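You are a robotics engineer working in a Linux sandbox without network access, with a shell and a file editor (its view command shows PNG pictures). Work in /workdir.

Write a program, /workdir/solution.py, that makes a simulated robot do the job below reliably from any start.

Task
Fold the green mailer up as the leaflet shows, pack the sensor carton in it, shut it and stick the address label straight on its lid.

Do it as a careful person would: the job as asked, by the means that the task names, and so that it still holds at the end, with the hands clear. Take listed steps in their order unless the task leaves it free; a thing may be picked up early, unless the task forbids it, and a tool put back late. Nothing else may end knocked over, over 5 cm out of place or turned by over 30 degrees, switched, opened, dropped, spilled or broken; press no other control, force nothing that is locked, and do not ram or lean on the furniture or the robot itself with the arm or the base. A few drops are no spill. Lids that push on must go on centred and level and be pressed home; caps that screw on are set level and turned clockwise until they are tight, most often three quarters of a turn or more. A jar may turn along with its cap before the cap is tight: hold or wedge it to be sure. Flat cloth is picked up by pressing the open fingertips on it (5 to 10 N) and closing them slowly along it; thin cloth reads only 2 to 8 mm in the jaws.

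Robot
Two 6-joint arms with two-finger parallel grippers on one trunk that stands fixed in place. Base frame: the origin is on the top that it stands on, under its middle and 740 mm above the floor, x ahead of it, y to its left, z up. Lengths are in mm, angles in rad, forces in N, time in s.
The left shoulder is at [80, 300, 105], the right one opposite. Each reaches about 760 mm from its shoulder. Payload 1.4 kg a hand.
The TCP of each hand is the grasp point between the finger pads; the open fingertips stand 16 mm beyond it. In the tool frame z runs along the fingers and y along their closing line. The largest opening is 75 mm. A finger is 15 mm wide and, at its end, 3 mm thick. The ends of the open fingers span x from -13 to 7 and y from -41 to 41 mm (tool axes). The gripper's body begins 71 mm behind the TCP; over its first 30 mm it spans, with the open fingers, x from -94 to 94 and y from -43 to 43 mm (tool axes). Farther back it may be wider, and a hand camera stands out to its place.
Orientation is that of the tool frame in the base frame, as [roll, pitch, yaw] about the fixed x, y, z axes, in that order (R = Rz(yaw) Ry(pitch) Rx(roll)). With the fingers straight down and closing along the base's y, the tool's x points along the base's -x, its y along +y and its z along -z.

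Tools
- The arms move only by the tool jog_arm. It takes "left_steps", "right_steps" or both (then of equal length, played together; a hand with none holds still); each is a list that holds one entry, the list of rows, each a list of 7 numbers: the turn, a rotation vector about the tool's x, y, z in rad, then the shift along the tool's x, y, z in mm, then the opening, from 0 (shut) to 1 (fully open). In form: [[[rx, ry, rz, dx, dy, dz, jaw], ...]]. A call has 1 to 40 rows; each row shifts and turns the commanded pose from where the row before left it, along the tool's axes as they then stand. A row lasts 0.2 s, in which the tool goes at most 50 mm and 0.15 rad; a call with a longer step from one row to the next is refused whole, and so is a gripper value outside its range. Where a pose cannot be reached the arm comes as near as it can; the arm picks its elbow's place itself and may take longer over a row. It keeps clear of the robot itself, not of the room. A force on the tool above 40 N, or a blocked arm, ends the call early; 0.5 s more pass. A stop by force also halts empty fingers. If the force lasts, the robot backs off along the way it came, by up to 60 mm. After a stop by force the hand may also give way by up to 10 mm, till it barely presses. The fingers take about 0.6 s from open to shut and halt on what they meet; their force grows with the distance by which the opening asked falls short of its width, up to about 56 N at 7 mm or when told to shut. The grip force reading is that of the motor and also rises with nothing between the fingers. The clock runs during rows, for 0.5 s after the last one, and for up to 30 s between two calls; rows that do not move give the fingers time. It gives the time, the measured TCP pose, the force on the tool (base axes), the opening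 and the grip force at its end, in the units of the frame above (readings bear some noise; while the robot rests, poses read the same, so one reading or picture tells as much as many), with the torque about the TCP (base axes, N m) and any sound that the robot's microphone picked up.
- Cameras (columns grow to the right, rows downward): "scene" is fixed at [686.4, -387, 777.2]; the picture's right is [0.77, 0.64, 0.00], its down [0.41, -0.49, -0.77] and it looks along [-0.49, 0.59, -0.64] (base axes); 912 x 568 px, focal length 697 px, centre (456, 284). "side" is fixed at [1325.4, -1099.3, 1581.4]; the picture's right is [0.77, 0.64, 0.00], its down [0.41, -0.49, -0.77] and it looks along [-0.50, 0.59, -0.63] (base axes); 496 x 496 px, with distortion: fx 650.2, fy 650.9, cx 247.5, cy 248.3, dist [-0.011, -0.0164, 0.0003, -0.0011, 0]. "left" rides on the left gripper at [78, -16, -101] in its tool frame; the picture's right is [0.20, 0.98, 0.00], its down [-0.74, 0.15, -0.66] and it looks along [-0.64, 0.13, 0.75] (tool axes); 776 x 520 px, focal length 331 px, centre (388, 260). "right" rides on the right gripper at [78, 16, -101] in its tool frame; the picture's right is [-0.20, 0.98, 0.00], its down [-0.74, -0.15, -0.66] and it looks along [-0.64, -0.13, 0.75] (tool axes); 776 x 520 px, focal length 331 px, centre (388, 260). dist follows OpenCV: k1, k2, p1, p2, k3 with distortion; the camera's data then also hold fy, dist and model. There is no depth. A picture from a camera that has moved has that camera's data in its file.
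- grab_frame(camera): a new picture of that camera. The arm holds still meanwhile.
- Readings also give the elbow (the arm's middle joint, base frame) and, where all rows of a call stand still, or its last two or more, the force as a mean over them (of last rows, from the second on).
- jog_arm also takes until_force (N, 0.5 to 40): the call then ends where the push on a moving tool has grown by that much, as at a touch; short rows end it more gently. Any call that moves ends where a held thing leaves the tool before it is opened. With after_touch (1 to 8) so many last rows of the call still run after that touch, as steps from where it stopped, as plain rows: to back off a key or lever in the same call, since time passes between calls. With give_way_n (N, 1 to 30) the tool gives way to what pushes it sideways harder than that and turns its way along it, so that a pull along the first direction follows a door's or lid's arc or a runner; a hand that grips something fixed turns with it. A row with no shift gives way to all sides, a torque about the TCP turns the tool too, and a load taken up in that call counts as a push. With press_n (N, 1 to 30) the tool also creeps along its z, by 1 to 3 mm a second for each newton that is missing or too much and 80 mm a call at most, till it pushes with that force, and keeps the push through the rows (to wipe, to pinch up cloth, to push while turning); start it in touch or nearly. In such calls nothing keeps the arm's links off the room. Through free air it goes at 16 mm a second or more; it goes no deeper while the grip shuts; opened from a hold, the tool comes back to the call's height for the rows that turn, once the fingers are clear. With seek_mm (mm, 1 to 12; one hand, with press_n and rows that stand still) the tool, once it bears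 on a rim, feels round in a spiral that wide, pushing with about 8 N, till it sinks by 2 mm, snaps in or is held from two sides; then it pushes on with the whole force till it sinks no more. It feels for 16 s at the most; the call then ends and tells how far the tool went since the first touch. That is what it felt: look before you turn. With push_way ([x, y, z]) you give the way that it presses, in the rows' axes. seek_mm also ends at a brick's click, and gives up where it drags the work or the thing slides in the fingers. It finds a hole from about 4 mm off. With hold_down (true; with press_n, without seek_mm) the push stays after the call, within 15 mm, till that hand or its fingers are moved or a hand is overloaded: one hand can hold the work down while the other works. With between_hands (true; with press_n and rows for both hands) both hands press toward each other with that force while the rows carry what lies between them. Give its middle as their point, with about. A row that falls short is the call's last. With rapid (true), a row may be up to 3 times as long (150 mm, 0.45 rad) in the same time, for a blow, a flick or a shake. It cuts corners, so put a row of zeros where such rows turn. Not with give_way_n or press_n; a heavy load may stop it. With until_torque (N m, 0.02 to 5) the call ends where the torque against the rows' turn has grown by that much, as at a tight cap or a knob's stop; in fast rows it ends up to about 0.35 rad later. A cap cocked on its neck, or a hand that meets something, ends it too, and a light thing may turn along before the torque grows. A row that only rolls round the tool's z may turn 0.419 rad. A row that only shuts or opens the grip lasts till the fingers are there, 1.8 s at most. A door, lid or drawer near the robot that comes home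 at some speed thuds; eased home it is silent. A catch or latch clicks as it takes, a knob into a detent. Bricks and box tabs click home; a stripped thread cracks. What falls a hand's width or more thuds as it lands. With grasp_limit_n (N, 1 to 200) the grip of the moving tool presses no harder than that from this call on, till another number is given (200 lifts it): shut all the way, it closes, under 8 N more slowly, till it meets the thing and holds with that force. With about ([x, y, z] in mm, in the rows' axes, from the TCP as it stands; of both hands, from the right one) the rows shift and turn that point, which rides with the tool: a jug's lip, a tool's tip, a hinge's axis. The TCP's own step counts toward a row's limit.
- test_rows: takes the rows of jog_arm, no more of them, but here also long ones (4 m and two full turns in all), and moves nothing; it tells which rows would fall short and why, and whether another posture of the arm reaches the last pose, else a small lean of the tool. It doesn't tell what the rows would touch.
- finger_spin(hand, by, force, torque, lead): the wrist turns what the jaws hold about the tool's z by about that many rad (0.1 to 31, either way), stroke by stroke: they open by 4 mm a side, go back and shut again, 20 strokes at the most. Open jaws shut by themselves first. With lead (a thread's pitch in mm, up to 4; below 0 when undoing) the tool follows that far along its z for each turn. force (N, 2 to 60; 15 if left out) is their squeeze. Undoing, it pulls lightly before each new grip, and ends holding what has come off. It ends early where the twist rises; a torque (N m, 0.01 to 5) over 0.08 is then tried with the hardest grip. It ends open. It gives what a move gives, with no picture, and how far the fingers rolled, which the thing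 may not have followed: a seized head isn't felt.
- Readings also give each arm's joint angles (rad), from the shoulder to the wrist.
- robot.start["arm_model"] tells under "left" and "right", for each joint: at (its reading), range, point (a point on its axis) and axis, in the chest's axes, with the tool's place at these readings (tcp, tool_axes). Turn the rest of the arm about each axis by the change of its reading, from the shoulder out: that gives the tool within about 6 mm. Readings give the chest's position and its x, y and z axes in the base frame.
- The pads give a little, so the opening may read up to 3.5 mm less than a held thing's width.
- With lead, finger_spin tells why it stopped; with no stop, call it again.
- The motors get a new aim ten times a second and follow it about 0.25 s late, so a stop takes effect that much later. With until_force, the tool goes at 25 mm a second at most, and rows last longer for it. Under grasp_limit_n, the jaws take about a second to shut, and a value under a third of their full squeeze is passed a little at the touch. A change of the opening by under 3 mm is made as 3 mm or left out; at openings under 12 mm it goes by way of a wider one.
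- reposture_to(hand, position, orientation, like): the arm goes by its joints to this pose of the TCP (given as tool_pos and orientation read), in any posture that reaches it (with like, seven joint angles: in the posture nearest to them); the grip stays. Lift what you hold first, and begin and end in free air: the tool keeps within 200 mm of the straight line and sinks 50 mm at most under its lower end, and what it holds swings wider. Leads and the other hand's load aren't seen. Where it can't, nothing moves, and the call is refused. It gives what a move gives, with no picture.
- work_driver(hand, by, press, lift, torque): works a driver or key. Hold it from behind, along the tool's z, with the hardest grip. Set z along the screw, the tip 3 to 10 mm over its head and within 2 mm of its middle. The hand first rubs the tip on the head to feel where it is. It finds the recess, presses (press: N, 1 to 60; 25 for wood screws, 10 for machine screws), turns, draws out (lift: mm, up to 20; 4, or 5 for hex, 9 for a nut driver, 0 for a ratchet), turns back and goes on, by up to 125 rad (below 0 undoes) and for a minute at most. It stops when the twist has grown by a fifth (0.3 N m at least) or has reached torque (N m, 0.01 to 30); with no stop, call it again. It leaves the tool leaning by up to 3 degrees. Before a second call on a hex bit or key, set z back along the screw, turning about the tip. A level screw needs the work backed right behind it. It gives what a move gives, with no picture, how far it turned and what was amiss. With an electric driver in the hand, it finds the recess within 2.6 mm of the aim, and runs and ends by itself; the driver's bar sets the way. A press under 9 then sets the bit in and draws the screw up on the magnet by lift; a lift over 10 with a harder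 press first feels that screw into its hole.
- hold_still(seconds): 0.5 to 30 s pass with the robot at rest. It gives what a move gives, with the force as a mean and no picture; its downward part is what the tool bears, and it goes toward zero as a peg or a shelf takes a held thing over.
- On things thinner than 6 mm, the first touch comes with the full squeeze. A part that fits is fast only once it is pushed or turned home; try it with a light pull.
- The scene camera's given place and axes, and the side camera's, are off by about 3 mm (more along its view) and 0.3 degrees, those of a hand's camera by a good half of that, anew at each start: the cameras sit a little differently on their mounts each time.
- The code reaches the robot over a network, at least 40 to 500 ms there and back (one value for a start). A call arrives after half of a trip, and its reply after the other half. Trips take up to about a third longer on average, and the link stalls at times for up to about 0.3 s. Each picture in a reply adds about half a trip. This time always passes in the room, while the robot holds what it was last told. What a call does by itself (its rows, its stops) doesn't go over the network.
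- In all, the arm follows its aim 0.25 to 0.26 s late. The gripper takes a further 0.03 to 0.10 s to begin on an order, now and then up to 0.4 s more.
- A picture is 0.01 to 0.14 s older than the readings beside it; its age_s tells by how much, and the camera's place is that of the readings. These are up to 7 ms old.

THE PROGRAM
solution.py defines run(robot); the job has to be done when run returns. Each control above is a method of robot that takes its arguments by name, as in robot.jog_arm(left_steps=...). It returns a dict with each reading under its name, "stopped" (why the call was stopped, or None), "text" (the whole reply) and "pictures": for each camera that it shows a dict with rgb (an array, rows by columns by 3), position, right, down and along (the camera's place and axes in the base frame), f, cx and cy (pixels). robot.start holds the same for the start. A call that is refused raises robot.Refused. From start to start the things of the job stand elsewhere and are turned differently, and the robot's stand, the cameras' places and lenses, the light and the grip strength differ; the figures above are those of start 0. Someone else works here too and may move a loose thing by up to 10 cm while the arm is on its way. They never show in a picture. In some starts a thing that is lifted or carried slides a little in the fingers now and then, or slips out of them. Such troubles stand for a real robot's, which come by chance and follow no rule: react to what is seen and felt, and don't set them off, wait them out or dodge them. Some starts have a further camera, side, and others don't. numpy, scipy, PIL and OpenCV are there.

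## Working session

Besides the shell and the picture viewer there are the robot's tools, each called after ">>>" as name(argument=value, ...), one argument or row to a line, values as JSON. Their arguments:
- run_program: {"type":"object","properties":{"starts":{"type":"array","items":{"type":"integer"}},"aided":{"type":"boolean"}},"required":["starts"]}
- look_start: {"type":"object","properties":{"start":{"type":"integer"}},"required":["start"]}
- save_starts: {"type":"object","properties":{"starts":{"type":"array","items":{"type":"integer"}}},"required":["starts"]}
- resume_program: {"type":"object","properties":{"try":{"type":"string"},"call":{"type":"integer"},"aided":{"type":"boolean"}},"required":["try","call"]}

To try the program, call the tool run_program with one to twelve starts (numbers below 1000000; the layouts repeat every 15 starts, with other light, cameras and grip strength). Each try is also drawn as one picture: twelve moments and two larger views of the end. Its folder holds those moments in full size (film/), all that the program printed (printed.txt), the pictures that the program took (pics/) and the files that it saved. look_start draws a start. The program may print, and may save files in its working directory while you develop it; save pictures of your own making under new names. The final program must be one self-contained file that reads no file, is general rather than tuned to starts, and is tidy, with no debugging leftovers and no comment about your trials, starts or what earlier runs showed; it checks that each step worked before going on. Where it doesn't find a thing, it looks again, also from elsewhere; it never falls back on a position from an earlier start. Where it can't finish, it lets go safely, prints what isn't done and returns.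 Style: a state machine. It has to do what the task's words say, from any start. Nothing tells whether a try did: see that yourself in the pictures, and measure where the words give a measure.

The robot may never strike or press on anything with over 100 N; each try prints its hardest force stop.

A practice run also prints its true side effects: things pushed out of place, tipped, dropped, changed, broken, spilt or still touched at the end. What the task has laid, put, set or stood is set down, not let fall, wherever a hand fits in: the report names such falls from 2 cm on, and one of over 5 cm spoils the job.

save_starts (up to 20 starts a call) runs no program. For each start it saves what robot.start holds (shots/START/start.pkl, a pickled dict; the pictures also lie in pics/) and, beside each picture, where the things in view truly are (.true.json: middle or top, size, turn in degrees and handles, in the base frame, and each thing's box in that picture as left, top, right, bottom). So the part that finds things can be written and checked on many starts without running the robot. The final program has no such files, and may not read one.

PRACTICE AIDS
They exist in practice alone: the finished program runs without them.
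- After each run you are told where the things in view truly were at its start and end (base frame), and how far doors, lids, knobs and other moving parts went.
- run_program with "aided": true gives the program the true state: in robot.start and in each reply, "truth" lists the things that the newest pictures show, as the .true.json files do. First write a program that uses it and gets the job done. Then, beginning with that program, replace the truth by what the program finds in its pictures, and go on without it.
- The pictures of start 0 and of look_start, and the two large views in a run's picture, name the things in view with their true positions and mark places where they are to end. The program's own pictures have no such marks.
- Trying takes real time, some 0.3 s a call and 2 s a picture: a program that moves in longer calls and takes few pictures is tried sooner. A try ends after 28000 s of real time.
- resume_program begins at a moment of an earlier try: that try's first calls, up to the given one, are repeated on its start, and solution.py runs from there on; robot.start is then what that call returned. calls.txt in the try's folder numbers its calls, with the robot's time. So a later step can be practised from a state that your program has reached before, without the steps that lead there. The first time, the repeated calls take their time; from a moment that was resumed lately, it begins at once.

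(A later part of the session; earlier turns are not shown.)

>>> resume_program(
  try="046_start1",
  call=389,
  aided=true,
)

```text
start 1: the program crashed; ended at 957 s after 53 calls; force stops 0; side effects: post box lid is still touched; post box flap is still touched; picture: runs/048_start1/film.png
truly, at the start (base frame, mm): green mailer middle [199.0, 242.0, 2.0], turned 103.0 degrees; sensor carton middle [136.0, -116.0, 16.0], turned 91.0 degrees; green mailer inside top [195.0, 241.0, 3.0], turned 103.0 degrees; address label middle [124.0, 554.0, 75.0], turned 91.0 degrees; green mailer front wall middle [282.0, 262.0, 2.0], turned to 0.0 degrees (shut 90.0, open 0.0); green mailer right front ear middle [256.0, 368.0, 2.0], turned to -0.0 degrees (shut 90.0, open 0.0); green mailer left front ear middle [307.0, 154.0, 2.0], turned to -0.0 degrees (shut 90.0, open 0.0); green mailer right outer wall middle [172.0, 356.0, 2.0], turned to -0.0 degrees (shut 90.0, open 0.0); green mailer left outer wall middle [226.0, 127.0, 2.0], turned to -0.0 degrees (shut 90.0, open 0.0); green mailer right wall top middle [164.0, 388.0, 2.0], turned to 0.0 degrees (shut 90.0, open 0.0); green mailer left wall top middle [234.0, 96.0, 2.0], turned to 0.0 degrees (shut 90.0, open 0.0); green mailer right inner wall middle [157.0, 418.0, 2.0], turned to 0.0 degrees (shut 90.0, open 0.0); green mailer left inner wall middle [241.0, 65.0, 2.0], turned to 0.0 degrees (shut 90.0, open 0.0); green mailer back wall middle [116.0, 222.0, 2.0], turned to -0.0 degrees (shut 90.0, open 0.0); green mailer right back ear middle [92.0, 329.0, 2.0], turned to 0.0 degrees (shut 90.0, open 0.0); green mailer left back ear middle [143.0, 115.0, 2.0], turned to 0.0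 degrees (shut 90.0, open 0.0)
truly, at the end (base frame, mm): green mailer middle [259.0, -402.0, 32.0], turned -140.0 degrees; sensor carton middle [263.0, -393.0, 47.0], turned 42.0 degrees; green mailer inside top [262.0, -405.0, 33.0], turned -140.0 degrees; address label middle [124.0, 554.0, 75.0], turned 91.0 degrees; green mailer lid middle [318.0, -414.0, 139.0], turned to 8.3 degrees (shut 90.0, open 0.0); green mailer tuck flap middle [308.0, -378.0, 185.0], turned to 90.8 degrees (shut 90.0, open 0.0); green mailer right lid wing middle [242.0, -455.0, 166.0], turned to 56.5 degrees (shut 90.0, open 0.0); green mailer right wall top middle [211.0, -441.0, 114.0], turned to 93.8 degrees (shut 90.0, open 0.0); green mailer back wall middle [303.0, -439.0, 60.0], turned to 89.8 degrees (shut 90.0, open 0.0); green mailer left lid wing middle [370.0, -347.0, 108.0], turned to 56.4 degrees (shut 90.0, open 0.0); green mailer right inner wall middle [207.0, -445.0, 86.0], turned to 85.5 degrees (shut 90.0, open 0.0); green mailer right outer wall middle [202.0, -449.0, 88.0], turned to 89.5 degrees (shut 90.0, open 0.0); green mailer front wall middle [229.0, -353.0, 58.0], turned to 89.6 degrees (shut 90.0, open 0.0); green mailer left wall top middle [335.0, -337.0, 58.0], turned to 94.8 degrees (shut 90.0, open 0.0); green mailer left inner wall middle [325.0, -346.0, 32.0], turned to 84.5 degrees (shut 90.0, open 0.0); green mailer left outer wall middle [330.0, -342.0, 30.0], turned to 89.5 degrees (shut 90.0, open 0.0)
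truly, parts that move: green mailer front wall turns from 90 (shut) to 0 (open) degrees: 0 at the start, 0 to 89.6 on the way, 89.6 at the end; green mailer right front ear turns from 90 (shut) to 0 (open) degrees: -0 at the start, -0 to -0 on the way, -0 at the end; green mailer left front ear turns from 90 (shut) to 0 (open) degrees: -0 at the start, -0 to 89.5 on the way, 89.5 at the end; green mailer right outer wall turns from 90 (shut) to 0 (open) degrees: -0 at the start, -0 to 89.6 on the way, 89.5 at the end; green mailer left outer wall turns from 90 (shut) to 0 (open) degrees: -0 at the start, -0 to 89.6 on the way, 89.5 at the end; green mailer right wall top turns from 90 (shut) to 0 (open) degrees: 0 at the start, 0 to 95.4 on the way, 93.8 at the end; green mailer left wall top turns from 90 (shut) to 0 (open) degrees: 0 at the start, 0 to 95.4 on the way, 94.8 at the end; green mailer right inner wall turns from 90 (shut) to 0 (open) degrees: 0 at the start, 0 to 99.3 on the way, 85.5 at the end
19.5   0.  148. ] r [-17.5   2.9 134.7] F[-1. -0.  2.] gap 45.0/0 LI=20 w-=63 w+=62 TU=120 | [363.  33. 163.] 0 c418
  low 3 [ -7.8   0.  137. ] r [-10.5   2.7 128.5] F[1. 1. 2.] gap 34.7/1 LI=26 w-=63 w+=62 TU=129 | [362.  33. 163.] 0 c420
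  low 4 [  7.5   0.  125.4] r [ -6.6   1.8 124.1] F[ 2. -1.  6.] gap 31.3/2 LI=28 w-=61 w+=60 TU=134 | [360.  34. 163.] 0 c422
  low 5 [ 17.8   0.  113.1] r [  2.9   0.1 117. ] F[2. 0. 4.] gap 31.9/2 LI=28 w-=60 w+=59 TU=143 | [350.  39. 163.] 0 c424
  low 6 [25.9  0.  99.4] r [  9.   -1.6 108.6] F[ 1. -1.  4.] gap 31.9/3 LI=27 w-=59 w+=58 TU=146 | [343.  43. 162.] 0 c426
  low 7 [31.5  0.  84.6] r [19.3 -0.6 91.8] F[ 3. -1.  4.] gap 31.9/3 LI=27 w-=58 w+=58 TU=145 | [325.  49. 161.] 0 c428
  low 8 [33.9  0.  73.7] r [16.2 -2.3 94.6] F[ 4. -1. 10.] gap 32.5/7 LI=28 w-=57 w+=57 TU=152 | [322.  50. 161.] 1 c430
  low 9 [37.9  4.  79.3] r [30.1 -3.4 90.5] F[2. 2. 3.] gap 52.7/2 LI=27 w-=56 w+=56 TU=103 | [313.  53. 164.] 0 c432
  low 10 [ 58.3  24.  107.3] r [ 54.5  22.3 104.9] F[ 1. -0.  0.] gap 52.4/0 LI=23 w-=56 w+=56 TU=99 | [289.  47. 159.] 0 c434
   look 20 sr [ 0 72] err [ 72.4 -13.2   3.2] t+-2 LI+47 w-+31 w++30 TU+3
   ADOPT
CHECKPOINT low 438
   look 24 l [ 0 26] err [ 29.2 449.3  29.1] LI+15 TU+8
   ADOPT
Traceback (most recent call last):
  File "solution.py", line 3, in run
    def run(robot): exp.run(robot)
                    ~~~~~~~^^^^^^^
  File "/workdir/dev/exp.py", line 38, in run
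    try: go(c,p)
         ~~^^^^^
  File "/workdir/dev/exp.py", line 35, in go
    c.shut_lid(); c.wait(30); c.trace('end'); checkpoint(c,'shut')
    ~~~~~~~~~~^^
  File "/workdir/src/e_pack.py", line 207, in shut_lid
    hand, details = self.approach("shut the lid", self.shut_steps, options)
                    ~~~~~~~~~~~~~^^^^^^^^^^^^^^^^^^^^^^^^^^^^^^^^^^^^^^^^^^
  File "/workdir/src/d_fold.py", line 77, in approach
    if self.passes(hand, self.aims(hand, steps_of(*details))):
                         ~~~~~~~~~^^^^^^^^^^^^^^^^^^^^^^^^^^
  File "/workdir/dev/dj.py", line 25, in aims
    return super().aims(hand,steps)
           ~~~~~~~~~~~~^^^^^^^^^^^^
  File "/workdir/src/c_motion.py", line 210, in aims
    raise Failed("the %s arm can't reach a pose" % hand)
c_motion.Failed: the left arm can't reach a pose
```

```bash
cd /workdir; cat runs/048_start1/printed.txt | cut -c1-200 | head -50
```

```text
  over {'left':('left',25,25,270),'right':('right',12,15,270)} l [  64.2 -117.   105.1] F[0. 1. 0.] gap 0.0/0 LI=19 w-=61 w+=62 TU=99 | [335.   3. 179.] 0 c389
   look 0 l [63 69] err [0.4 0.2 0.1]
   look 1 r [85 88] err [0.4 0.2 0.1]
  step 2 l [-11.2 -98.7 111.4] F[0. 0. 0.] gap 0.0/0 LI=19 w-=63 w+=66 TU=99 | [335.   3. 179.] 0 c396
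   r [ -7.6  97.3 112.2] F[-0.  0. -0.] gap 0.0/46 LI=19 w-=63 w+=66 TU=99 | [335.   3. 179.] 0 c396
  step 3 l [ -8.  -77.5 115.2] F[ 1.  1. -0.] gap 0.0/0 LI=19 w-=96 w+=95 TU=99 | [335.   3. 179.] 0 c397
   r [ -5.4  78.5 114.2] F[ 0. -2. -0.] gap 0.0/45 LI=19 w-=96 w+=95 TU=99 | [335.   3. 179.] 0 c397
  step 4 l [ -6.6 -63.3 116.5] F[-1. -0. -0.] gap 0.0/0 LI=14 w-=114 w+=95 TU=99 | [345.  16. 172.] 0 c398
   r [ -9.   64.8 117.7] F[-1. -2.  0.] gap 0.0/46 LI=14 w-=114 w+=95 TU=99 | [345.  16. 172.] 0 c398
  step 5 l [-12.8 -50.2 122.8] F[-1.  1. -1.] gap 0.0/0 LI=12 w-=64 w+=85 TU=94 | [361.  33. 162.] 0 c399
   r [-13.8  52.3 122. ] F[-1. -1.  0.] gap 0.0/46 LI=12 w-=64 w+=85 TU=94 | [361.  33. 162.] 0 c399
  step 7 l [ -13.2 -124.5  112.1] F[-1.  0. -1.] gap 0.0/0 LI=12 w-=63 w+=62 TU=93 | [361.  34. 162.] 0 c402
   r [-11.  123.9 114.4] F[-1.  0. -0.] gap 0.0/45 LI=12 w-=63 w+=62 TU=93 | [361.  34. 162.] 0 c402
   look 3 slr [  0 207] err [-25.6 -30.8  17.1] LI-2 w-+12 w++13 TU+6
   ADOPT
CHECKPOINT over 408
   look 9 r [47 48] err [ 0.4 -0.2  0.2]
  low (1,0,30,1) r [-24.9   0.8 193.1] F[-0. -2. -1.] gap 53.9/0 LI=14 w-=63 w+=62 TU=93 | [361.  34. 162.] 0 c412
  low 1 [-26.    0.  160.9] r [-26.4  -1.2 157.5] F[1. 1. 1.] gap 53.9/0 LI=15 w-=63 w+=62 TU=99 | [361.  34. 162.] 0 c416
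  low 2 [-19.5   0.  148. ] r [-17.5   2.9 134.7] F[-1. -0.  2.] gap 45.0/0 LI=20 w-=63 w+=62 TU=120 | [363.  33. 163.] 0 c418
  low 3 [ -7.8   0.  137. ] r [-10.5   2.7 128.5] F[1. 1. 2.] gap 34.7/1 LI=26 w-=63 w+=62 TU=129 | [362.  33. 163.] 0 c420
  low 4 [  7.5   0.  125.4] r [ -6.6   1.8 124.1] F[ 2. -1.  6.] gap 31.3/2 LI=28 w-=61 w+=60 TU=134 | [360.  34. 163.] 0 c422
  low 5 [ 17.8   0.  113.1] r [  2.9   0.1 117. ] F[2. 0. 4.] gap 31.9/2 LI=28 w-=60 w+=59 TU=143 | [350.  39. 163.] 0 c424
  low 6 [25.9  0.  99.4] r [  9.   -1.6 108.6] F[ 1. -1.  4.] gap 31.9/3 LI=27 w-=59 w+=58 TU=146 | [343.  43. 162.] 0 c426
  low 7 [31.5  0.  84.6] r [19.3 -0.6 91.8] F[ 3. -1.  4.] gap 31.9/3 LI=27 w-=58 w+=58 TU=145 | [325.  49. 161.] 0 c428
  low 8 [33.9  0.  73.7] r [16.2 -2.3 94.6] F[ 4. -1. 10.] gap 32.5/7 LI=28 w-=57 w+=57 TU=152 | [322.  50. 161.] 1 c430
  low 9 [37.9  4.  79.3] r [30.1 -3.4 90.5] F[2. 2. 3.] gap 52.7/2 LI=27 w-=56 w+=56 TU=103 | [313.  53. 164.] 0 c432
  low 10 [ 58.3  24.  107.3] r [ 54.5  22.3 104.9] F[ 1. -0.  0.] gap 52.4/0 LI=23 w-=56 w+=56 TU=99 | [289.  47. 159.] 0 c434
   look 20 sr [ 0 72] err [ 72.4 -13.2   3.2] t+-2 LI+47 w-+31 w++30 TU+3
   ADOPT
CHECKPOINT low 438
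   look 24 l [ 0 26] err [ 29.2 449.3  29.1] LI+15 TU+8
   ADOPT
Traceback (most recent call last):
  File "solution.py", line 3, in run
    def run(robot): exp.run(robot)
                    ~~~~~~~^^^^^^^
  File "/workdir/dev/exp.py", line 38, in run
    try: go(c,p)
         ~~^^^^^
  File "/workdir/dev/exp.py", line 35, in go
    c.shut_lid(); c.wait(30); c.trace('end'); checkpoint(c,'shut')
    ~~~~~~~~~~^^
  File "/workdir/src/e_pack.py", line 207, in shut_lid
    hand, details = self.approach("shut the lid", self.shut_steps, options)
                    ~~~~~~~~~~~~~^^^^^^^^^^^^^^^^^^^^^^^^^^^^^^^^^^^^^^^^^^
```

View /workdir/runs/048_start1/film.png

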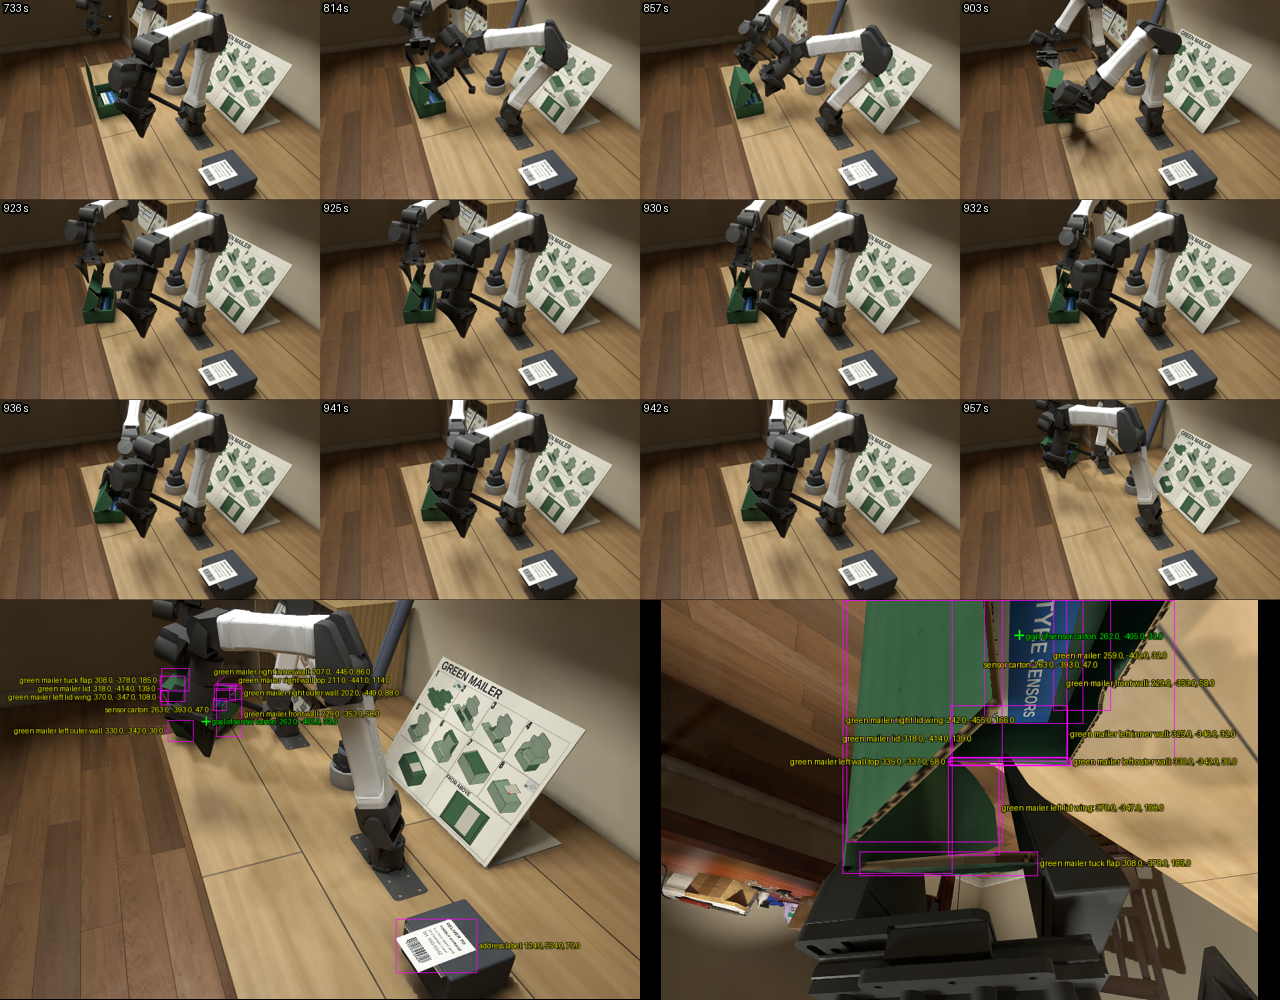

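```bash
cd /workdir; cat src/a_geom.py
```

```text
import cv2
import numpy as np
from scipy.ndimage import map_coordinates
from scipy.spatial import ConvexHull, cKDTree
from scipy.spatial.transform import Rotation

LEFT, RIGHT = "left", "right"
HANDS = (LEFT, RIGHT)
X, Y, Z = np.eye(3)


# ---------------------------------------------------------------- geometry

def vec(*v):
    return np.array(v, float)


def unit(v):
    return np.asarray(v, float) / np.linalg.norm(v)


def sin(degrees):
    return np.sin(np.radians(degrees))


def cos(degrees):
    return np.cos(np.radians(degrees))


def cross(a, b):
    return vec(a[1] * b[2] - a[2] * b[1], a[2] * b[0] - a[0] * b[2], a[0] * b[1] - a[1] * b[0])


def rotv(v):
    return cv2.Rodrigues(np.asarray(v, float))[0]


def logv(R):
    return Rotation.from_matrix(R).as_rotvec()


def rot(axis, degrees):
    return rotv(np.asarray(axis, float) * np.radians(degrees))


def frame(p=(0, 0, 0), R=np.eye(3), blank=np.eye(4)):
    T = blank.copy()
    T[:3, :3], T[:3, 3] = R, p
    return T


def inv(T):
    return frame(-T[:3, :3].T @ T[:3, 3], T[:3, :3].T)


def apply(T, points):
    return np.asarray(points, float) @ T[:3, :3].T + T[:3, 3]


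def turn_about(point, axis, degrees):
    R = rot(axis, degrees)
    return frame(point - R @ point, R)


def blend(A, B, t):
    R = A[:3, :3] @ rotv(t * logv(A[:3, :3].T @ B[:3, :3]))
    return frame(A[:3, 3] * (1 - t) + B[:3, 3] * t, R)


def orthonormal(M):
    u, _, vt = np.linalg.svd(M)
    return u @ vt


def attitude(along, camera_side):
    """Tool axes with the fingers pointing `along` and the camera toward `camera_side`."""
    z = unit(along)
    x = unit(camera_side - z * (z @ camera_side))
    return np.array([x, cross(z, x), z]).T


def aimed(heading, pitch, roll):
    """Tool axes with the fingers toward `heading`, `pitch` under the level; the camera is on top at roll 0."""
    return rot(Z, heading) @ rot(Y, 90 + pitch) @ rot(Z, 180 + roll)


def placed(point, R, tool_point):
    """The tool pose with axes R that puts `tool_point` (tool frame) at `point`."""
    return frame(np.asarray(point, float) - R @ np.asarray(tool_point, float), R)


def cuboid(xs, ys, zs):
    return np.array([(x, y, z) for x in xs for y in ys for z in zs], float)


# ---------------------------------------------------------------- the arms

JOINTS = [0, 1, 3, 4, 5, 6]
SERVO_STIFFNESS = vec(80, 80, 80, 10, 10, 10)  # N m / rad
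TIP = vec(-3, 0, 16)                           # middle of the fingertips, tool frame
BALL = np.array([unit(p) for p in cuboid((-1, 0, 1), (-1, 0, 1), (-1, 0, 1)) if p.any()])


class Arm:
    """Kinematics of one arm, in terms of its readings."""

    def __init__(self, start, hand):
        model, chest = start["arm_model"][hand], vec(*start["chest position"])
        self.home = np.array(model["at"])[JOINTS]
        self.limits = np.array(model["range"])[JOINTS]
        self.points = np.array(model["point"])[JOINTS] + chest
        self.axes = np.array([unit(a) for a in np.array(model["axis"])[JOINTS]])
        self.tool = frame(model["tcp"] + chest, orthonormal(np.array(model["tool_axes"]).T))
        self.camera_y = -18 if hand == LEFT else 18
        self.parts = {}
        self.limits[1, 0] = -0.9    # the upper arm doesn't lean far back
        self.limits[2] = 0.35, 2.8  # the elbow is neither straight nor folded onto the arm
        wrist = self.points[5] + self.axes[5] * ((self.points[4] - self.points[5]) @ self.axes[5])
        self.wrist = apply(inv(self.tool), wrist)
        self.radial, self.across = np.cross(self.axes[1], Z), np.cross(self.axes[5], self.axes[4])
        self.plane = [self.flat(point) for point in (*self.points[1:4], wrist)]

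    def chain(self, q):
        """The tool pose, and a point on and the direction of each joint's axis."""
        T, points, axes = np.eye(4), [], []
        for p, a, d in zip(self.points, self.axes, q - self.home):
            points.append(apply(T, p))
            axes.append(T[:3, :3] @ a)
            R = rotv(a * d)
            T = T @ frame(p - R @ p, R)
        return T @ self.tool, np.array(points), np.array(axes)

    def pose(self, q):
        return self.chain(q)[0]

    def jacobian(self, q):
        T, points, axes = self.chain(q)
        return T, np.vstack([np.cross(axes, T[:3, 3] - points).T, axes.T])

    def flat(self, point):
        """A place in the arm's plane at its home readings, as reach + 1j * height."""
        return (point - self.points[0]) @ self.radial + 1j * point[2]

    def solve(self, T):
        """The joint angles for pose T, stops aside; None if it is too far."""
        wrist = apply(T, self.wrist) - self.points[0]
        swing = np.angle((wrist[0] + 1j * wrist[1]) / (self.radial[0] + 1j * self.radial[1]))
        R = rotv(-swing * Z) @ T[:3, :3] @ self.tool[:3, :3].T
        now, home = R @ self.axes[5], self.axes[5]
        yaw = np.arcsin(home @ self.axes[1]) - np.arcsin(np.clip(now @ self.axes[1], -1, 1))
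        yaw *= np.sign(self.across @ self.axes[1])
        pitch = -np.angle((now @ self.radial + 1j * now[2]) / (home @ self.radial + 1j * home[2]))
        shoulder, elbow, knuckle, rest = self.plane
        goal = (np.hypot(*wrist[:2]) + 1j * (wrist[2] + self.points[0][2])
                - (rest - knuckle) * np.exp(-1j * pitch) - shoulder)
        upper, fore = elbow - shoulder, knuckle - elbow
        cosine = (abs(goal) ** 2 + abs(upper) ** 2 - abs(fore) ** 2) / (2 * abs(goal) * abs(upper))
        if abs(cosine) > 1:
            return None
        raised = goal / abs(goal) * abs(upper) * np.exp(1j * np.arccos(cosine))
        first, second = -np.angle(raised / upper), -np.angle((goal - raised) / fore)
        rolled = (rotv(pitch * self.axes[1]) @ rotv(yaw * self.axes[4])).T @ R @ self.axes[4]
        roll = np.arctan2(rolled @ self.across, rolled @ self.axes[4])
        turns = vec(swing * self.axes[0][2], first, second - first, pitch - second, yaw, roll)
        middle = self.limits.mean(1)
        return middle + (self.home + turns - middle + np.pi) % (2 * np.pi) - np.pi

    def margin(self, q):
        """The least distance of the joints from their stops."""
        return -np.inf if q is None else np.minimum(q - self.limits[:, 0], self.limits[:, 1] - q).min()

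    def weight_torques(self, q):
        """Rough torques (N m) that the arm's own weight puts on its joints."""
        T, P, axes = self.chain(q)
        places = np.array([(P[1] + P[2]) / 2, (P[2] + P[3]) / 2, P[3], P[4], P[5], apply(T, (-44, 0, -90))])
        masses, borne_by = vec(1.4, 1.0, 0.4, 0.4, 0.4, 0.7), vec(1, 2, 3, 3, 4, 5)
        borne = masses * (borne_by >= np.arange(6)[:, None])
        levers = borne @ places - borne.sum(1)[:, None] * P
        return 9.8e-3 * (levers[:, 0] * axes[:, 1] - levers[:, 1] * axes[:, 0])

    def hand_parts(self, gap):
        """The convex bodies (tool frame) that cover the two fingers, the rail, the motor and the camera."""
        gap = round(gap)
        if gap not in self.parts:
            tip = np.array([(4, 0, 16), (-9, 0, 16), (4, 3, 16), (-9, 3, 16), (5, 0, -17), (-40, 0, -17),
                            (5, 8, -17), (-40, 8, -17)], float) + (0, gap / 2, 0)
            root = np.array([(5, 0, -17), (-40, 0, -17), (5, 8, -17), (-40, 8, -17), (5, -2, -52), (5, 27, -42),
                             (-108, -2, -52), (-108, 34, -44)], float) + (0, gap / 2, 0)
            half, mirror = max(56, gap / 2 + 45), (1, -1, 1)
            self.parts[gap] = [Body(points) for points in (
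                tip, tip * mirror, root, root * mirror, cuboid((-100, 5), (-half, half), (-82, -50)),
                cuboid((-76, -16), (-30, 30), (-215, -82)), cuboid((-16, 80), (-24, 24), (-124, -108)),
                BALL * 22 + (86, self.camera_y, -111))]
        return self.parts[gap]

    def links(self, joint_points):
        """The foot and the links as capsules: two ends and a radius each."""
        P = joint_points
        return [(P[0] * (1, 1, 0) + 30 * Z, P[1], 52), (P[1], P[2], 48), (P[2], P[3], 68), (P[3], P[5], 48)]


class Body:
    """A convex body."""

    def __init__(self, points):
        hull = ConvexHull(points)
        self.corners, self.planes = points[hull.vertices], np.unique(hull.equations.round(4), axis=0)
        pairs = self.corners[:, None], self.corners[None]
        spots = np.vstack([(pairs[0] * t + pairs[1] * (1 - t)).reshape(-1, 3) for t in (0, 0.2, 0.4)])
        self.cloud = np.vstack([self.corners, spots[np.unique((spots / 16).round(), axis=0, return_index=True)[1]]])

    def distance(self, points):
        return (points @ self.planes[:, :3].T + self.planes[:, 3]).max(1).min()


def capsule_distance(points, a, b, radius):
    along = np.clip((points - a) @ (b - a) / ((b - a) @ (b - a)), 0, 1)
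    return np.linalg.norm(points - a - along[:, None] * (b - a), axis=1).min() - radius


# ---------------------------------------------------------------- the mailer
# Mailer frame: origin on the table under the middle of the base, x toward the front wall, z up.
# Sides are named by the sign of y.

CARD = 3.0
HALF_DEPTH, HALF_WIDTH = 56.5, 88.0
WALL = 58.0
SIDES = (1, -1)


class Panel:
    """One stiff panel of the blank; it folds upward about its crease."""

    def __init__(self, parent, crease, outward, corners, cut):
        self.parent = parent
        self.crease = vec(*crease, CARD / 2)
        self.outward = vec(*outward, 0)
        self.axis = np.cross(self.outward, Z)
        self.corners = np.array(corners, float)
        self.length = ((self.corners - crease) @ outward).max()
        self.stiffness = 0.031 * np.ptp(self.corners @ self.axis[:2])  # N mm / degree
        middle = self.corners.mean(0)
        self.spots, self.normals = np.zeros((0, 3)), np.zeros((0, 3))
        for line in cut:
            line = np.array(line, float)
            for a, b in zip(line, line[1:]):
                count = int(np.linalg.norm(b - a) / 4)
                along = unit(b - a)
                normal = vec(along[1], -along[0], 0)
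                normal *= np.sign(normal[:2] @ (a - middle))
                spots = a + (b - a) * ((np.arange(count) + 0.5) / max(count, 1))[:, None]
                self.spots = np.vstack([self.spots, np.c_[spots, np.zeros(count)]])
                self.normals = np.vstack([self.normals, np.tile(normal, (count, 1))])
        hull = cv2.convexHull(self.corners.astype(np.float32))[:, 0].astype(float)
        edges = np.roll(hull, -1, 0) - hull
        inward = np.c_[-edges[:, 1], edges[:, 0]] / np.linalg.norm(edges, axis=1)[:, None]
        self.fence = inward, (inward * hull).sum(1)
        low, high = hull.min(0), hull.max(0)
        grid = cuboid(np.arange(low[0], high[0], 12), np.arange(low[1], high[1], 12), [0])[:, :2]
        rim = [a + e * t for a, e in zip(hull, edges) for t in np.arange(0, 1, 7 / np.linalg.norm(e))]
        cloud = np.vstack([grid[self.depth_inside(grid) > 4], rim])
        self.cloud = np.c_[cloud, np.full(len(cloud), CARD / 2)]

    def depth_inside(self, xy):
        return (xy @ self.fence[0].T - self.fence[1]).min(-1)


def make_panels():
    def both(half):
        return half + [(u, -v) for u, v in half[::-1]]

    def each(*lines):
        return [[(u, s * v) for u, v in line] for line in lines for s in SIDES]

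    tuck = [(-225, 73.3), (-258, 72.6), (-267.4, 69.2), (-273.2, 63), (-276.5, 55)]
    panels = {
        "base": Panel(None, (0, 0), (1, 0), both([(-56.5, 88), (56.5, 88)]),
                      each([(19, 80.0), (41, 80.0)], [(-19, 80.0), (-41, 80.0)])),
        "front": Panel("base", (56.5, 0), (1, 0), both([(56.5, 85), (114.5, 85)]),
                       each([(114.5, 12), (114.5, 84)])),
        "back": Panel("base", (-56.5, 0), (-1, 0), both([(-56.5, 85), (-115, 85)]), []),
        "lid": Panel("back", (-115, 0), (-1, 0), both([(-115, 77), (-225, 77)]), []),
        "tuck": Panel("lid", (-225, 0), (-1, 0), both(tuck), [both(tuck)]),
    }
    for s in SIDES:
        def side(points):
            return [(u, s * v) for u, v in points]

        for wall, f in (("front", 1), ("back", -1)):
            ear = side([(f * u, v) for u, v in
                        [(112.5, 85), (111, 113), (97, 138), (63.5, 138), (60.5, 135), (60, 85)]])
            panels[wall + " ear", s] = Panel(wall, (0, s * 85), (0, s), ear, [ear])
        outer = side([(58.2, 88), (58.2, 146.4), (-58.2, 146.4), (-58.2, 88)])
        panels["outer", s] = Panel("base", (0, s * 88), (0, s), outer, [outer[:2], outer[2:]])
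        panels["top", s] = Panel(("outer", s), (0, s * 146.4), (0, s),
                                 side([(54, 146.4), (54, 153), (-54, 153), (-54, 146.4)]), [])
        inner = side([(54, 153), (51.1, 209.6), (-51.1, 209.6), (-54, 153)])
        panels["inner", s] = Panel(("top", s), (0, s * 153), (0, s), inner,
                                   [side([(54, 153), (51.1, 209.6), (41, 209.6)]), side([(19, 209.6), (-19, 209.6)]),
                                    side([(-41, 209.6), (-51.1, 209.6), (-54, 153)])])
        wing = side([(-218.3, 77), (-201.3, 126.7), (-164, 126.7), (-155, 121.5), (-142.6, 113), (-128.8, 101),
                     (-118.6, 85.3), (-117, 77)])
        panels["wing", s] = Panel("lid", (0, s * 77), (0, s), wing, [wing[:-1]])
    return panels


PANELS = make_panels()
CREASES = list(PANELS)[1:]


def panel_frames(base, angles):
    """For each panel the motion that takes it from the flat blank to where it is."""
    frames = {"base": base}
    for name in CREASES:
        panel = PANELS[name]
        frames[name] = frames[panel.parent] @ turn_about(panel.crease, panel.axis, angles[name])
    return frames


def panels_hit(frames, eye, points):
    """For each panel, how far along the rays from `eye` (1 = at `points`) it is met; inf for a miss."""
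    hits = {}
    for name, T in frames.items():
        back = inv(T)
        start, ends = apply(back, eye), apply(back, points)
        face = CARD if start[2] > CARD / 2 else 0.0
        rays = ends - start
        t = (face - start[2]) / np.where(np.abs(rays[:, 2]) < 1e-9, 1e-9, rays[:, 2])
        inside = PANELS[name].depth_inside(start[:2] + rays[:, :2] * t[:, None]) > 0
        hits[name] = np.where(inside & (t > 0), t, np.inf)
    return hits
```

```bash
cd /workdir; cat src/c_motion.py
```

```text
from b_vision import *
from itertools import islice, product


# ---------------------------------------------------------------- moving

class Failed(Exception):
    """A step did not work."""


class Crowded(Failed):
    """The robot wants more room between its arms."""


class Step:
    """A true pose of the tool, its opening, and what it is to exert there (N at `point`, N mm).

    For planning it also tells how the mailer will then stand and which panels may be touched.
    """

    def __init__(self, pose, gap=0.0, force=(0, 0, 0), point=TIP, torque=(0, 0, 0), frames=None, touch=()):
        self.pose, self.gap, self.frames, self.touch = pose, gap, frames, touch
        self.force, self.point, self.torque = force, point, torque

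    def wrench(self):
        return np.r_[self.force, cross(self.pose[:3, :3] @ self.point, self.force) + self.torque]


class Obstacles:
    """What one arm has to keep clear of."""

    def __init__(self, cell, hand, frames=None, other=None, skip=()):
        self.cell, self.hand, self.arm = cell, hand, cell.arms[hand]
        frames = cell.tracker.frames() if frames is None else frames
        clouds = [apply(frames[name], panel.cloud) for name, panel in PANELS.items() if name not in skip]
        clouds += [cloud for name, cloud in cell.things.items() if name not in skip]
        self.cloud = np.vstack(clouds)
        name = opposite(hand)
        q, gap = other or (cell.where(name) if name in cell.holding else (cell.parking[name], 0))
        tool, points, _ = cell.tracker.true_chain(name, q)
        self.other_links = cell.arms[name].links(points)
        self.other_hand = apply(tool, np.vstack([part.cloud for part in cell.arms[name].hand_parts(gap)]))

    def over_table(self, points):
        return np.maximum(points[..., 2], points[..., 0] - self.cell.table_edge - 5).min()

    def clearances(self, q, gap):
        """Room (mm) of the fingertips to the things, of the rest of the arm to them, and to the robot."""
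        tool, points, axes = self.cell.tracker.true_chain(self.hand, q)
        parts, links = self.arm.hand_parts(gap), self.arm.links(points)
        local = apply(inv(tool), self.cloud)
        local = np.vstack([local[np.abs(local + 90 * Z).max(1) < 170], 999 * Z])
        rooms = [min(part.distance(local) - CARD / 2, self.over_table(apply(tool, part.cloud))) for part in parts]
        rooms += [min(capsule_distance(self.cloud, *link), self.over_table(link[1]) - link[2]) for link in links[1:]]
        corners = apply(tool, np.vstack([part.corners for part in parts[2:]]))
        spine = np.vstack([a + (b - a) * np.linspace(0, 1, 7)[:, None] for a, b, _ in links[2:]])
        local = apply(inv(tool), self.other_hand)
        other = [part.distance(local) for part in parts]
        other += [capsule_distance(self.other_hand, *link) for link in links[2:]]
        other += [min(capsule_distance(corners, *link), capsule_distance(spine, *link) - 50) for link in self.other_links]
        own = [capsule_distance(corners, *capsule) for capsule in MAST + links[:2]]
        own += [capsule_distance(spine, *capsule) - 50 for capsule in MAST]
        own.append((points[5] - points[0]) @ cross(axes[1], Z) - 60)
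        return min(rooms[:2]), min(rooms[2:]), min(min(own) - 5, (min(other) - self.cell.berth) / 2.5)

    def room(self, q, gap):
        return min(self.clearances(q, gap))

    def route(self, start, goal, gap, wanted=18.0):
        """Joint waypoints from start to goal that keep clear, by growing a tree from each end."""
        reach = vec(400, 400, 350, 220, 220, 110)
        ends = [(q, min(wanted, self.room(q, gap) - 1)) for q in (start, goal)]

        def length(a, b):
            return np.linalg.norm((a - b) * reach, axis=-1)

        def clear_up_to(a, b, widening=0.12):
            last, count = a, int(length(a, b) / 14) + 1
            for q in a + (b - a) * (np.arange(1, count + 1) / count)[:, None]:
                need = min([wanted] + [least + widening * length(q, end) for end, least in ends])
                if self.room(q, gap) < need:
                    return last, False
                last = q
            return b, True

        def shortened(way):
            result, at = [], 0
            while at < len(way) - 1:
                at = next((i for i in range(len(way) - 1, at + 1, -1) if clear_up_to(way[at], way[i])[1]), at + 1)
                result.append(way[at])
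            return result

        def drawn_back(q):
            pose = self.arm.pose(q)
            shifts = [-pose[:3, 2] * 45, 45 * Z, 80 * Z - pose[:3, 2] * 40, -pose[:3, 2] * 110]
            ends = [self.arm.solve(frame(shift) @ pose) for shift in shifts]
            return [[q]] + [[q, end] for end in ends if self.arm.margin(end) > 0.03 and clear_up_to(q, end, 0.02)[1]]

        if clear_up_to(start, goal)[1]:
            return [goal]
        trees = [drawn_back(start), drawn_back(goal)]
        for first, second in sorted(product(*trees), key=lambda pair: len(pair[0] + pair[1])):
            if clear_up_to(first[-1], second[-1])[1]:
                return shortened(first + second[::-1])
        random = np.random.default_rng(0)
        low, high = (self.arm.limits + (0.08, -0.08)).T
        for attempt in range(250):
            centre = start + (goal - start) * random.random()
            aim = np.clip(centre + random.standard_normal(6) * (50 + attempt) / reach, low, high)
            ways = []
            for tree in trees if attempt % 2 else trees[::-1]:
                way = tree[length(np.array([way[-1] for way in tree]), aim).argmin()]
                aim, arrived = clear_up_to(way[-1], aim)
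                if aim is way[-1]:
                    break
                tree.append(way + [aim])
                ways.append(tree[-1])
            if len(ways) == 2 and arrived:
                first, second = ways if attempt % 2 else ways[::-1]
                return shortened(first + second[-2::-1])
        if wanted > 5:
            return self.route(start, goal, gap, wanted / 2.2)
        raise Failed("found no free way for the %s arm" % self.hand)


BERTHS = (5, 25, 40, 60)  # mm kept from the other arm; the next is tried when the robot wants more


def opposite(hand):
    return RIGHT if hand == LEFT else LEFT


PARKING = {hand: frame((290, y, 160), attitude(vec(0.3, 0, -1), vec(-1, y / 400, 0)))
           for hand, y in ((LEFT, 410), (RIGHT, -410))}


class Cell:
    """The robot, moved by true poses, and what is known of the things around it."""

    def __init__(self, robot):
        self.robot, self.readings = robot, robot.start
        self.arms = {hand: Arm(robot.start, hand) for hand in HANDS}
        self.tracker = Tracker(self.arms)
        self.aim = {hand: read_pose(robot.start, hand) for hand in HANDS}
        self.opening = {hand: self.gap(hand) for hand in HANDS}
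        self.berth = BERTHS[0]
        self.correction = {hand: np.zeros(3) for hand in HANDS}
        self.things, self.table_edge, self.holding, self.adrift = {}, np.inf, {}, set()
        self.parking = {hand: self.arms[hand].solve(PARKING[hand]) for hand in HANDS}

    def joints(self, hand):
        return read_joints(self.readings, hand)

    def pose(self, hand):
        return self.tracker.true_pose(self.readings, hand)

    def gap(self, hand):
        return self.readings[hand + "_finger_gap"]

    def view(self, camera):
        view = View(camera, self.robot.grab_frame(camera=camera)["pictures"][camera], self.readings)
        self.tracker.locate(view)
        return view

    def where(self, hand):
        return self.joints(hand), self.gap(hand)

    def planned_joints(self, hand, step):
        q = self.arms[hand].solve(step.pose)
        return None if q is None else q - self.tracker[hand, "zero"]

    def rate(self, hand, steps, floor=0.0):
        """The least room (about mm) that these steps leave, to things, to the robot and to the joints' stops."""
        checked, worst = [], np.inf
        for step in steps:
            q = self.planned_joints(hand, step)
            worst = min(worst, np.degrees(self.arms[hand].margin(q)) - 3)
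            if worst < floor:
                return -np.inf
            checked.append((q, step))
        for q, step in checked[::-2] + checked[-2::-2]:
            tips, rest, robot = Obstacles(self, hand, step.frames, skip=step.touch).clearances(q, step.gap)
            worst = min(worst, rest + 2, robot)
            if worst < floor:
                return -np.inf
        return worst

    def ranked(self, steps_of, options, count=1, ample=14.0):
        """The best few of options (bonus, hand, details), by the room that `steps_of(*details)` leave plus bonus."""
        found = []
        for bonus, hand, details in sorted(options, key=lambda option: -option[0]):
            bar = found[-1][0] if len(found) == count else -np.inf
            if ample + bonus > bar:
                score = bonus + min(ample, self.rate(hand, steps_of(*details), max(0.0, bar - bonus)))
                if score > bar:
                    found = sorted(found + [(score, hand, details)], key=lambda plan: -plan[0])[:count]
        return found

    def choose(self, what, steps_of, options):
        for _, hand, details in self.ranked(steps_of, options):
            return hand, details
        raise Failed("found no room to " + what)

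    def aims(self, hand, steps):
        """The poses to command for these steps: soft joints need a lead to exert a force."""
        arm, result = self.arms[hand], []
        for step in steps:
            q = self.tracker.joints_for(hand, frame(self.correction[hand]) @ step.pose)
            if q is None:
                raise Failed("the %s arm can't reach a pose" % hand)
            lead = arm.jacobian(q)[1].T @ step.wrench() / 1000 / SERVO_STIFFNESS
            result.append((arm.pose(np.clip(q + lead, *(arm.limits + (0.01, -0.01)).T)), step.gap))
        return result

    def as_rows(self, hand, aims):
        moves = [inv(before) @ pose for (before, _), (pose, _) in zip([(self.aim[hand], 0), *aims], aims)]
        return {hand + "_steps": [[np.r_[logv(move[:3, :3]), move[:3, 3], np.clip(gap / 75, 0, 1)].tolist()
                                   for move, (_, gap) in zip(moves, aims)]]}

    def passes(self, hand, aims):
        """Ask the robot whether it would let the hand go through these aims beside the other arm."""
        if opposite(hand) not in self.holding and self.parked(opposite(hand)):
            return True
        rows = self.as_rows(hand, aims[::-1 - len(aims) // 40][::-1])
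        return "other arm" not in self.robot.test_rows(**rows)["text"]

    def play(self, aims, pace, turn=0.14, **options):
        """Run through the aims of one hand or both, by at most `pace` mm a row. False if it was stopped."""
        rows, last = {hand: [] for hand in aims}, {hand: (self.aim[hand], self.opening[hand]) for hand in aims}
        for index in range(max(map(len, aims.values()))):
            goals = {hand: way[min(index, len(way) - 1)] for hand, way in aims.items()}
            moves = [inv(last[hand][0]) @ goal[0] for hand, goal in goals.items()]
            count = int(max(max(np.linalg.norm(M[:3, 3]) / pace, np.linalg.norm(logv(M[:3, :3])) / turn)
                            for M in moves)) + 1
            for hand, (pose, gap) in goals.items():
                before = last[hand][1] if min(last[hand][1], gap) > 12 else gap
                rows[hand] += [(blend(last[hand][0], pose, t), before * (1 - t) + gap * t)
                               for t in np.arange(1, count + 1) / count]
            last = goals
        for first in range(0, len(rows[hand]), 40):
            call = {}
            for hand in aims:
                part = rows[hand][first:first + 40]
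                call.update(self.as_rows(hand, part))
                self.aim[hand], self.opening[hand] = part[-1]
            self.readings = self.robot.jog_arm(**call, **options)
            astray = [hand for hand in aims
                      if self.readings["stopped"] or hand + " hand out of reach" in self.readings["text"]]
            for hand in astray:
                self.aim[hand] = read_pose(self.readings, hand)
                self.adrift.add(hand)
            if astray:
                return False
        return True

    def anchor(self, hand):
        """After a stop the robot's aim is known only roughly: set it anew, in free air."""
        if hand in self.adrift:
            aim = self.aim[hand]
            self.readings = self.robot.reposture_to(
                hand=hand, position=aim[:3, 3].tolist(), like=self.readings[hand + "_joint angles"],
                orientation=Rotation.from_matrix(aim[:3, :3]).as_euler("xyz").tolist())
            self.adrift.discard(hand)

    def move(self, hand, steps, pace=15, **options):
        return self.play({hand: self.aims(hand, steps)}, pace, **options)

    def trim(self, hand, step, axes=np.eye(3), times=2):
        """Correct this and the following commands by what the fingertips miss of a step, along the given axes."""
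        for _ in range(times):
            miss = axes.T @ axes @ (apply(step.pose, TIP) - apply(self.pose(hand), TIP))
            if np.linalg.norm(miss) < 1.2:
                break
            miss *= min(1, 15 / np.linalg.norm(miss))
            self.correction[hand] += miss
            self.play({hand: [(frame(miss) @ self.aim[hand], self.opening[hand])]}, 10)

    def softness(self, hand, direction):
        """By how many mm the fingertips give way in a direction to a newton along it."""
        arm = self.arms[hand]
        torques = arm.jacobian(self.joints(hand))[1].T @ Step(self.aim[hand], force=direction).wrench()
        return (torques ** 2 / SERVO_STIFFNESS).sum() / 1000

    def bear(self, hand, force):
        """Make the fingertips exert a further force where they are."""
        arm = self.arms[hand]
        q = arm.solve(self.aim[hand])
        lead = arm.jacobian(q)[1].T @ Step(self.aim[hand], force=force).wrench() / 1000 / SERVO_STIFFNESS
        self.play({hand: [(arm.pose(q + lead), self.opening[hand])]}, 10)

    def hold_down(self, hand, force, gap):
        """Press down until released; the fingers then open to `gap`."""
        self.holding[hand] = self.aim[hand], gap
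        self.bear(hand, -force * Z)

    def release(self):
        while self.holding:
            hand, (unloaded, gap) = self.holding.popitem()
            self.play({hand: [(unloaded, self.opening[hand])]}, 10)
            self.draw_off(hand, gap, 45)

    def draw_off(self, hand, gap, distance):
        """Open the fingers where they are and draw them back."""
        self.opening[hand], aim = gap, self.aim[hand]
        self.play({hand: [(aim, gap)] * 3 + [(aim @ frame(-distance * Z), gap)]}, 15)

    def set_gap(self, hand, gap, **options):
        self.opening[hand] = gap
        return self.play({hand: [(self.aim[hand], gap)]}, 1, **options)

    def travel(self, hand, pose, gap=0.0):
        """Go through free air to a pose."""
        arm, start = self.arms[hand], self.joints(hand)
        goal = self.tracker.joints_for(hand, pose)
        if goal is None:
            raise Failed("the %s arm can't reach a pose" % hand)
        obstacles = Obstacles(self, hand, other=self.where(opposite(hand)))
        for wanted in (18, 28, 40):
            way, aims = [start] + obstacles.route(start, goal, max(gap, self.gap(hand)), wanted), []
            for a, b in zip(way, way[1:]):
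                count = int(np.abs((b - a) * (1.2, 1.2, 1, 1, 1, 1)).max() / 0.11) + 1
                aims += [(arm.pose(a + (b - a) * t), gap) for t in np.arange(1, count + 1) / count]
            if self.passes(hand, aims):
                break
        else:
            raise Crowded("the %s arm can't get past the other one" % hand)
        self.correction[hand][:] = 0
        if not self.play({hand: aims}, 48, 0.148):
            raise Failed("the %s arm met something on its way" % hand)
        self.anchor(hand)

    def parked(self, hand):
        return np.abs(self.joints(hand) - self.parking[hand]).max() < 0.15

    def park(self, hand):
        if hand not in self.holding and not self.parked(hand):
            self.travel(hand, PARKING[hand])

    def wait(self, seconds):
        self.readings = self.robot.hold_still(seconds=max(0.5, seconds))
```

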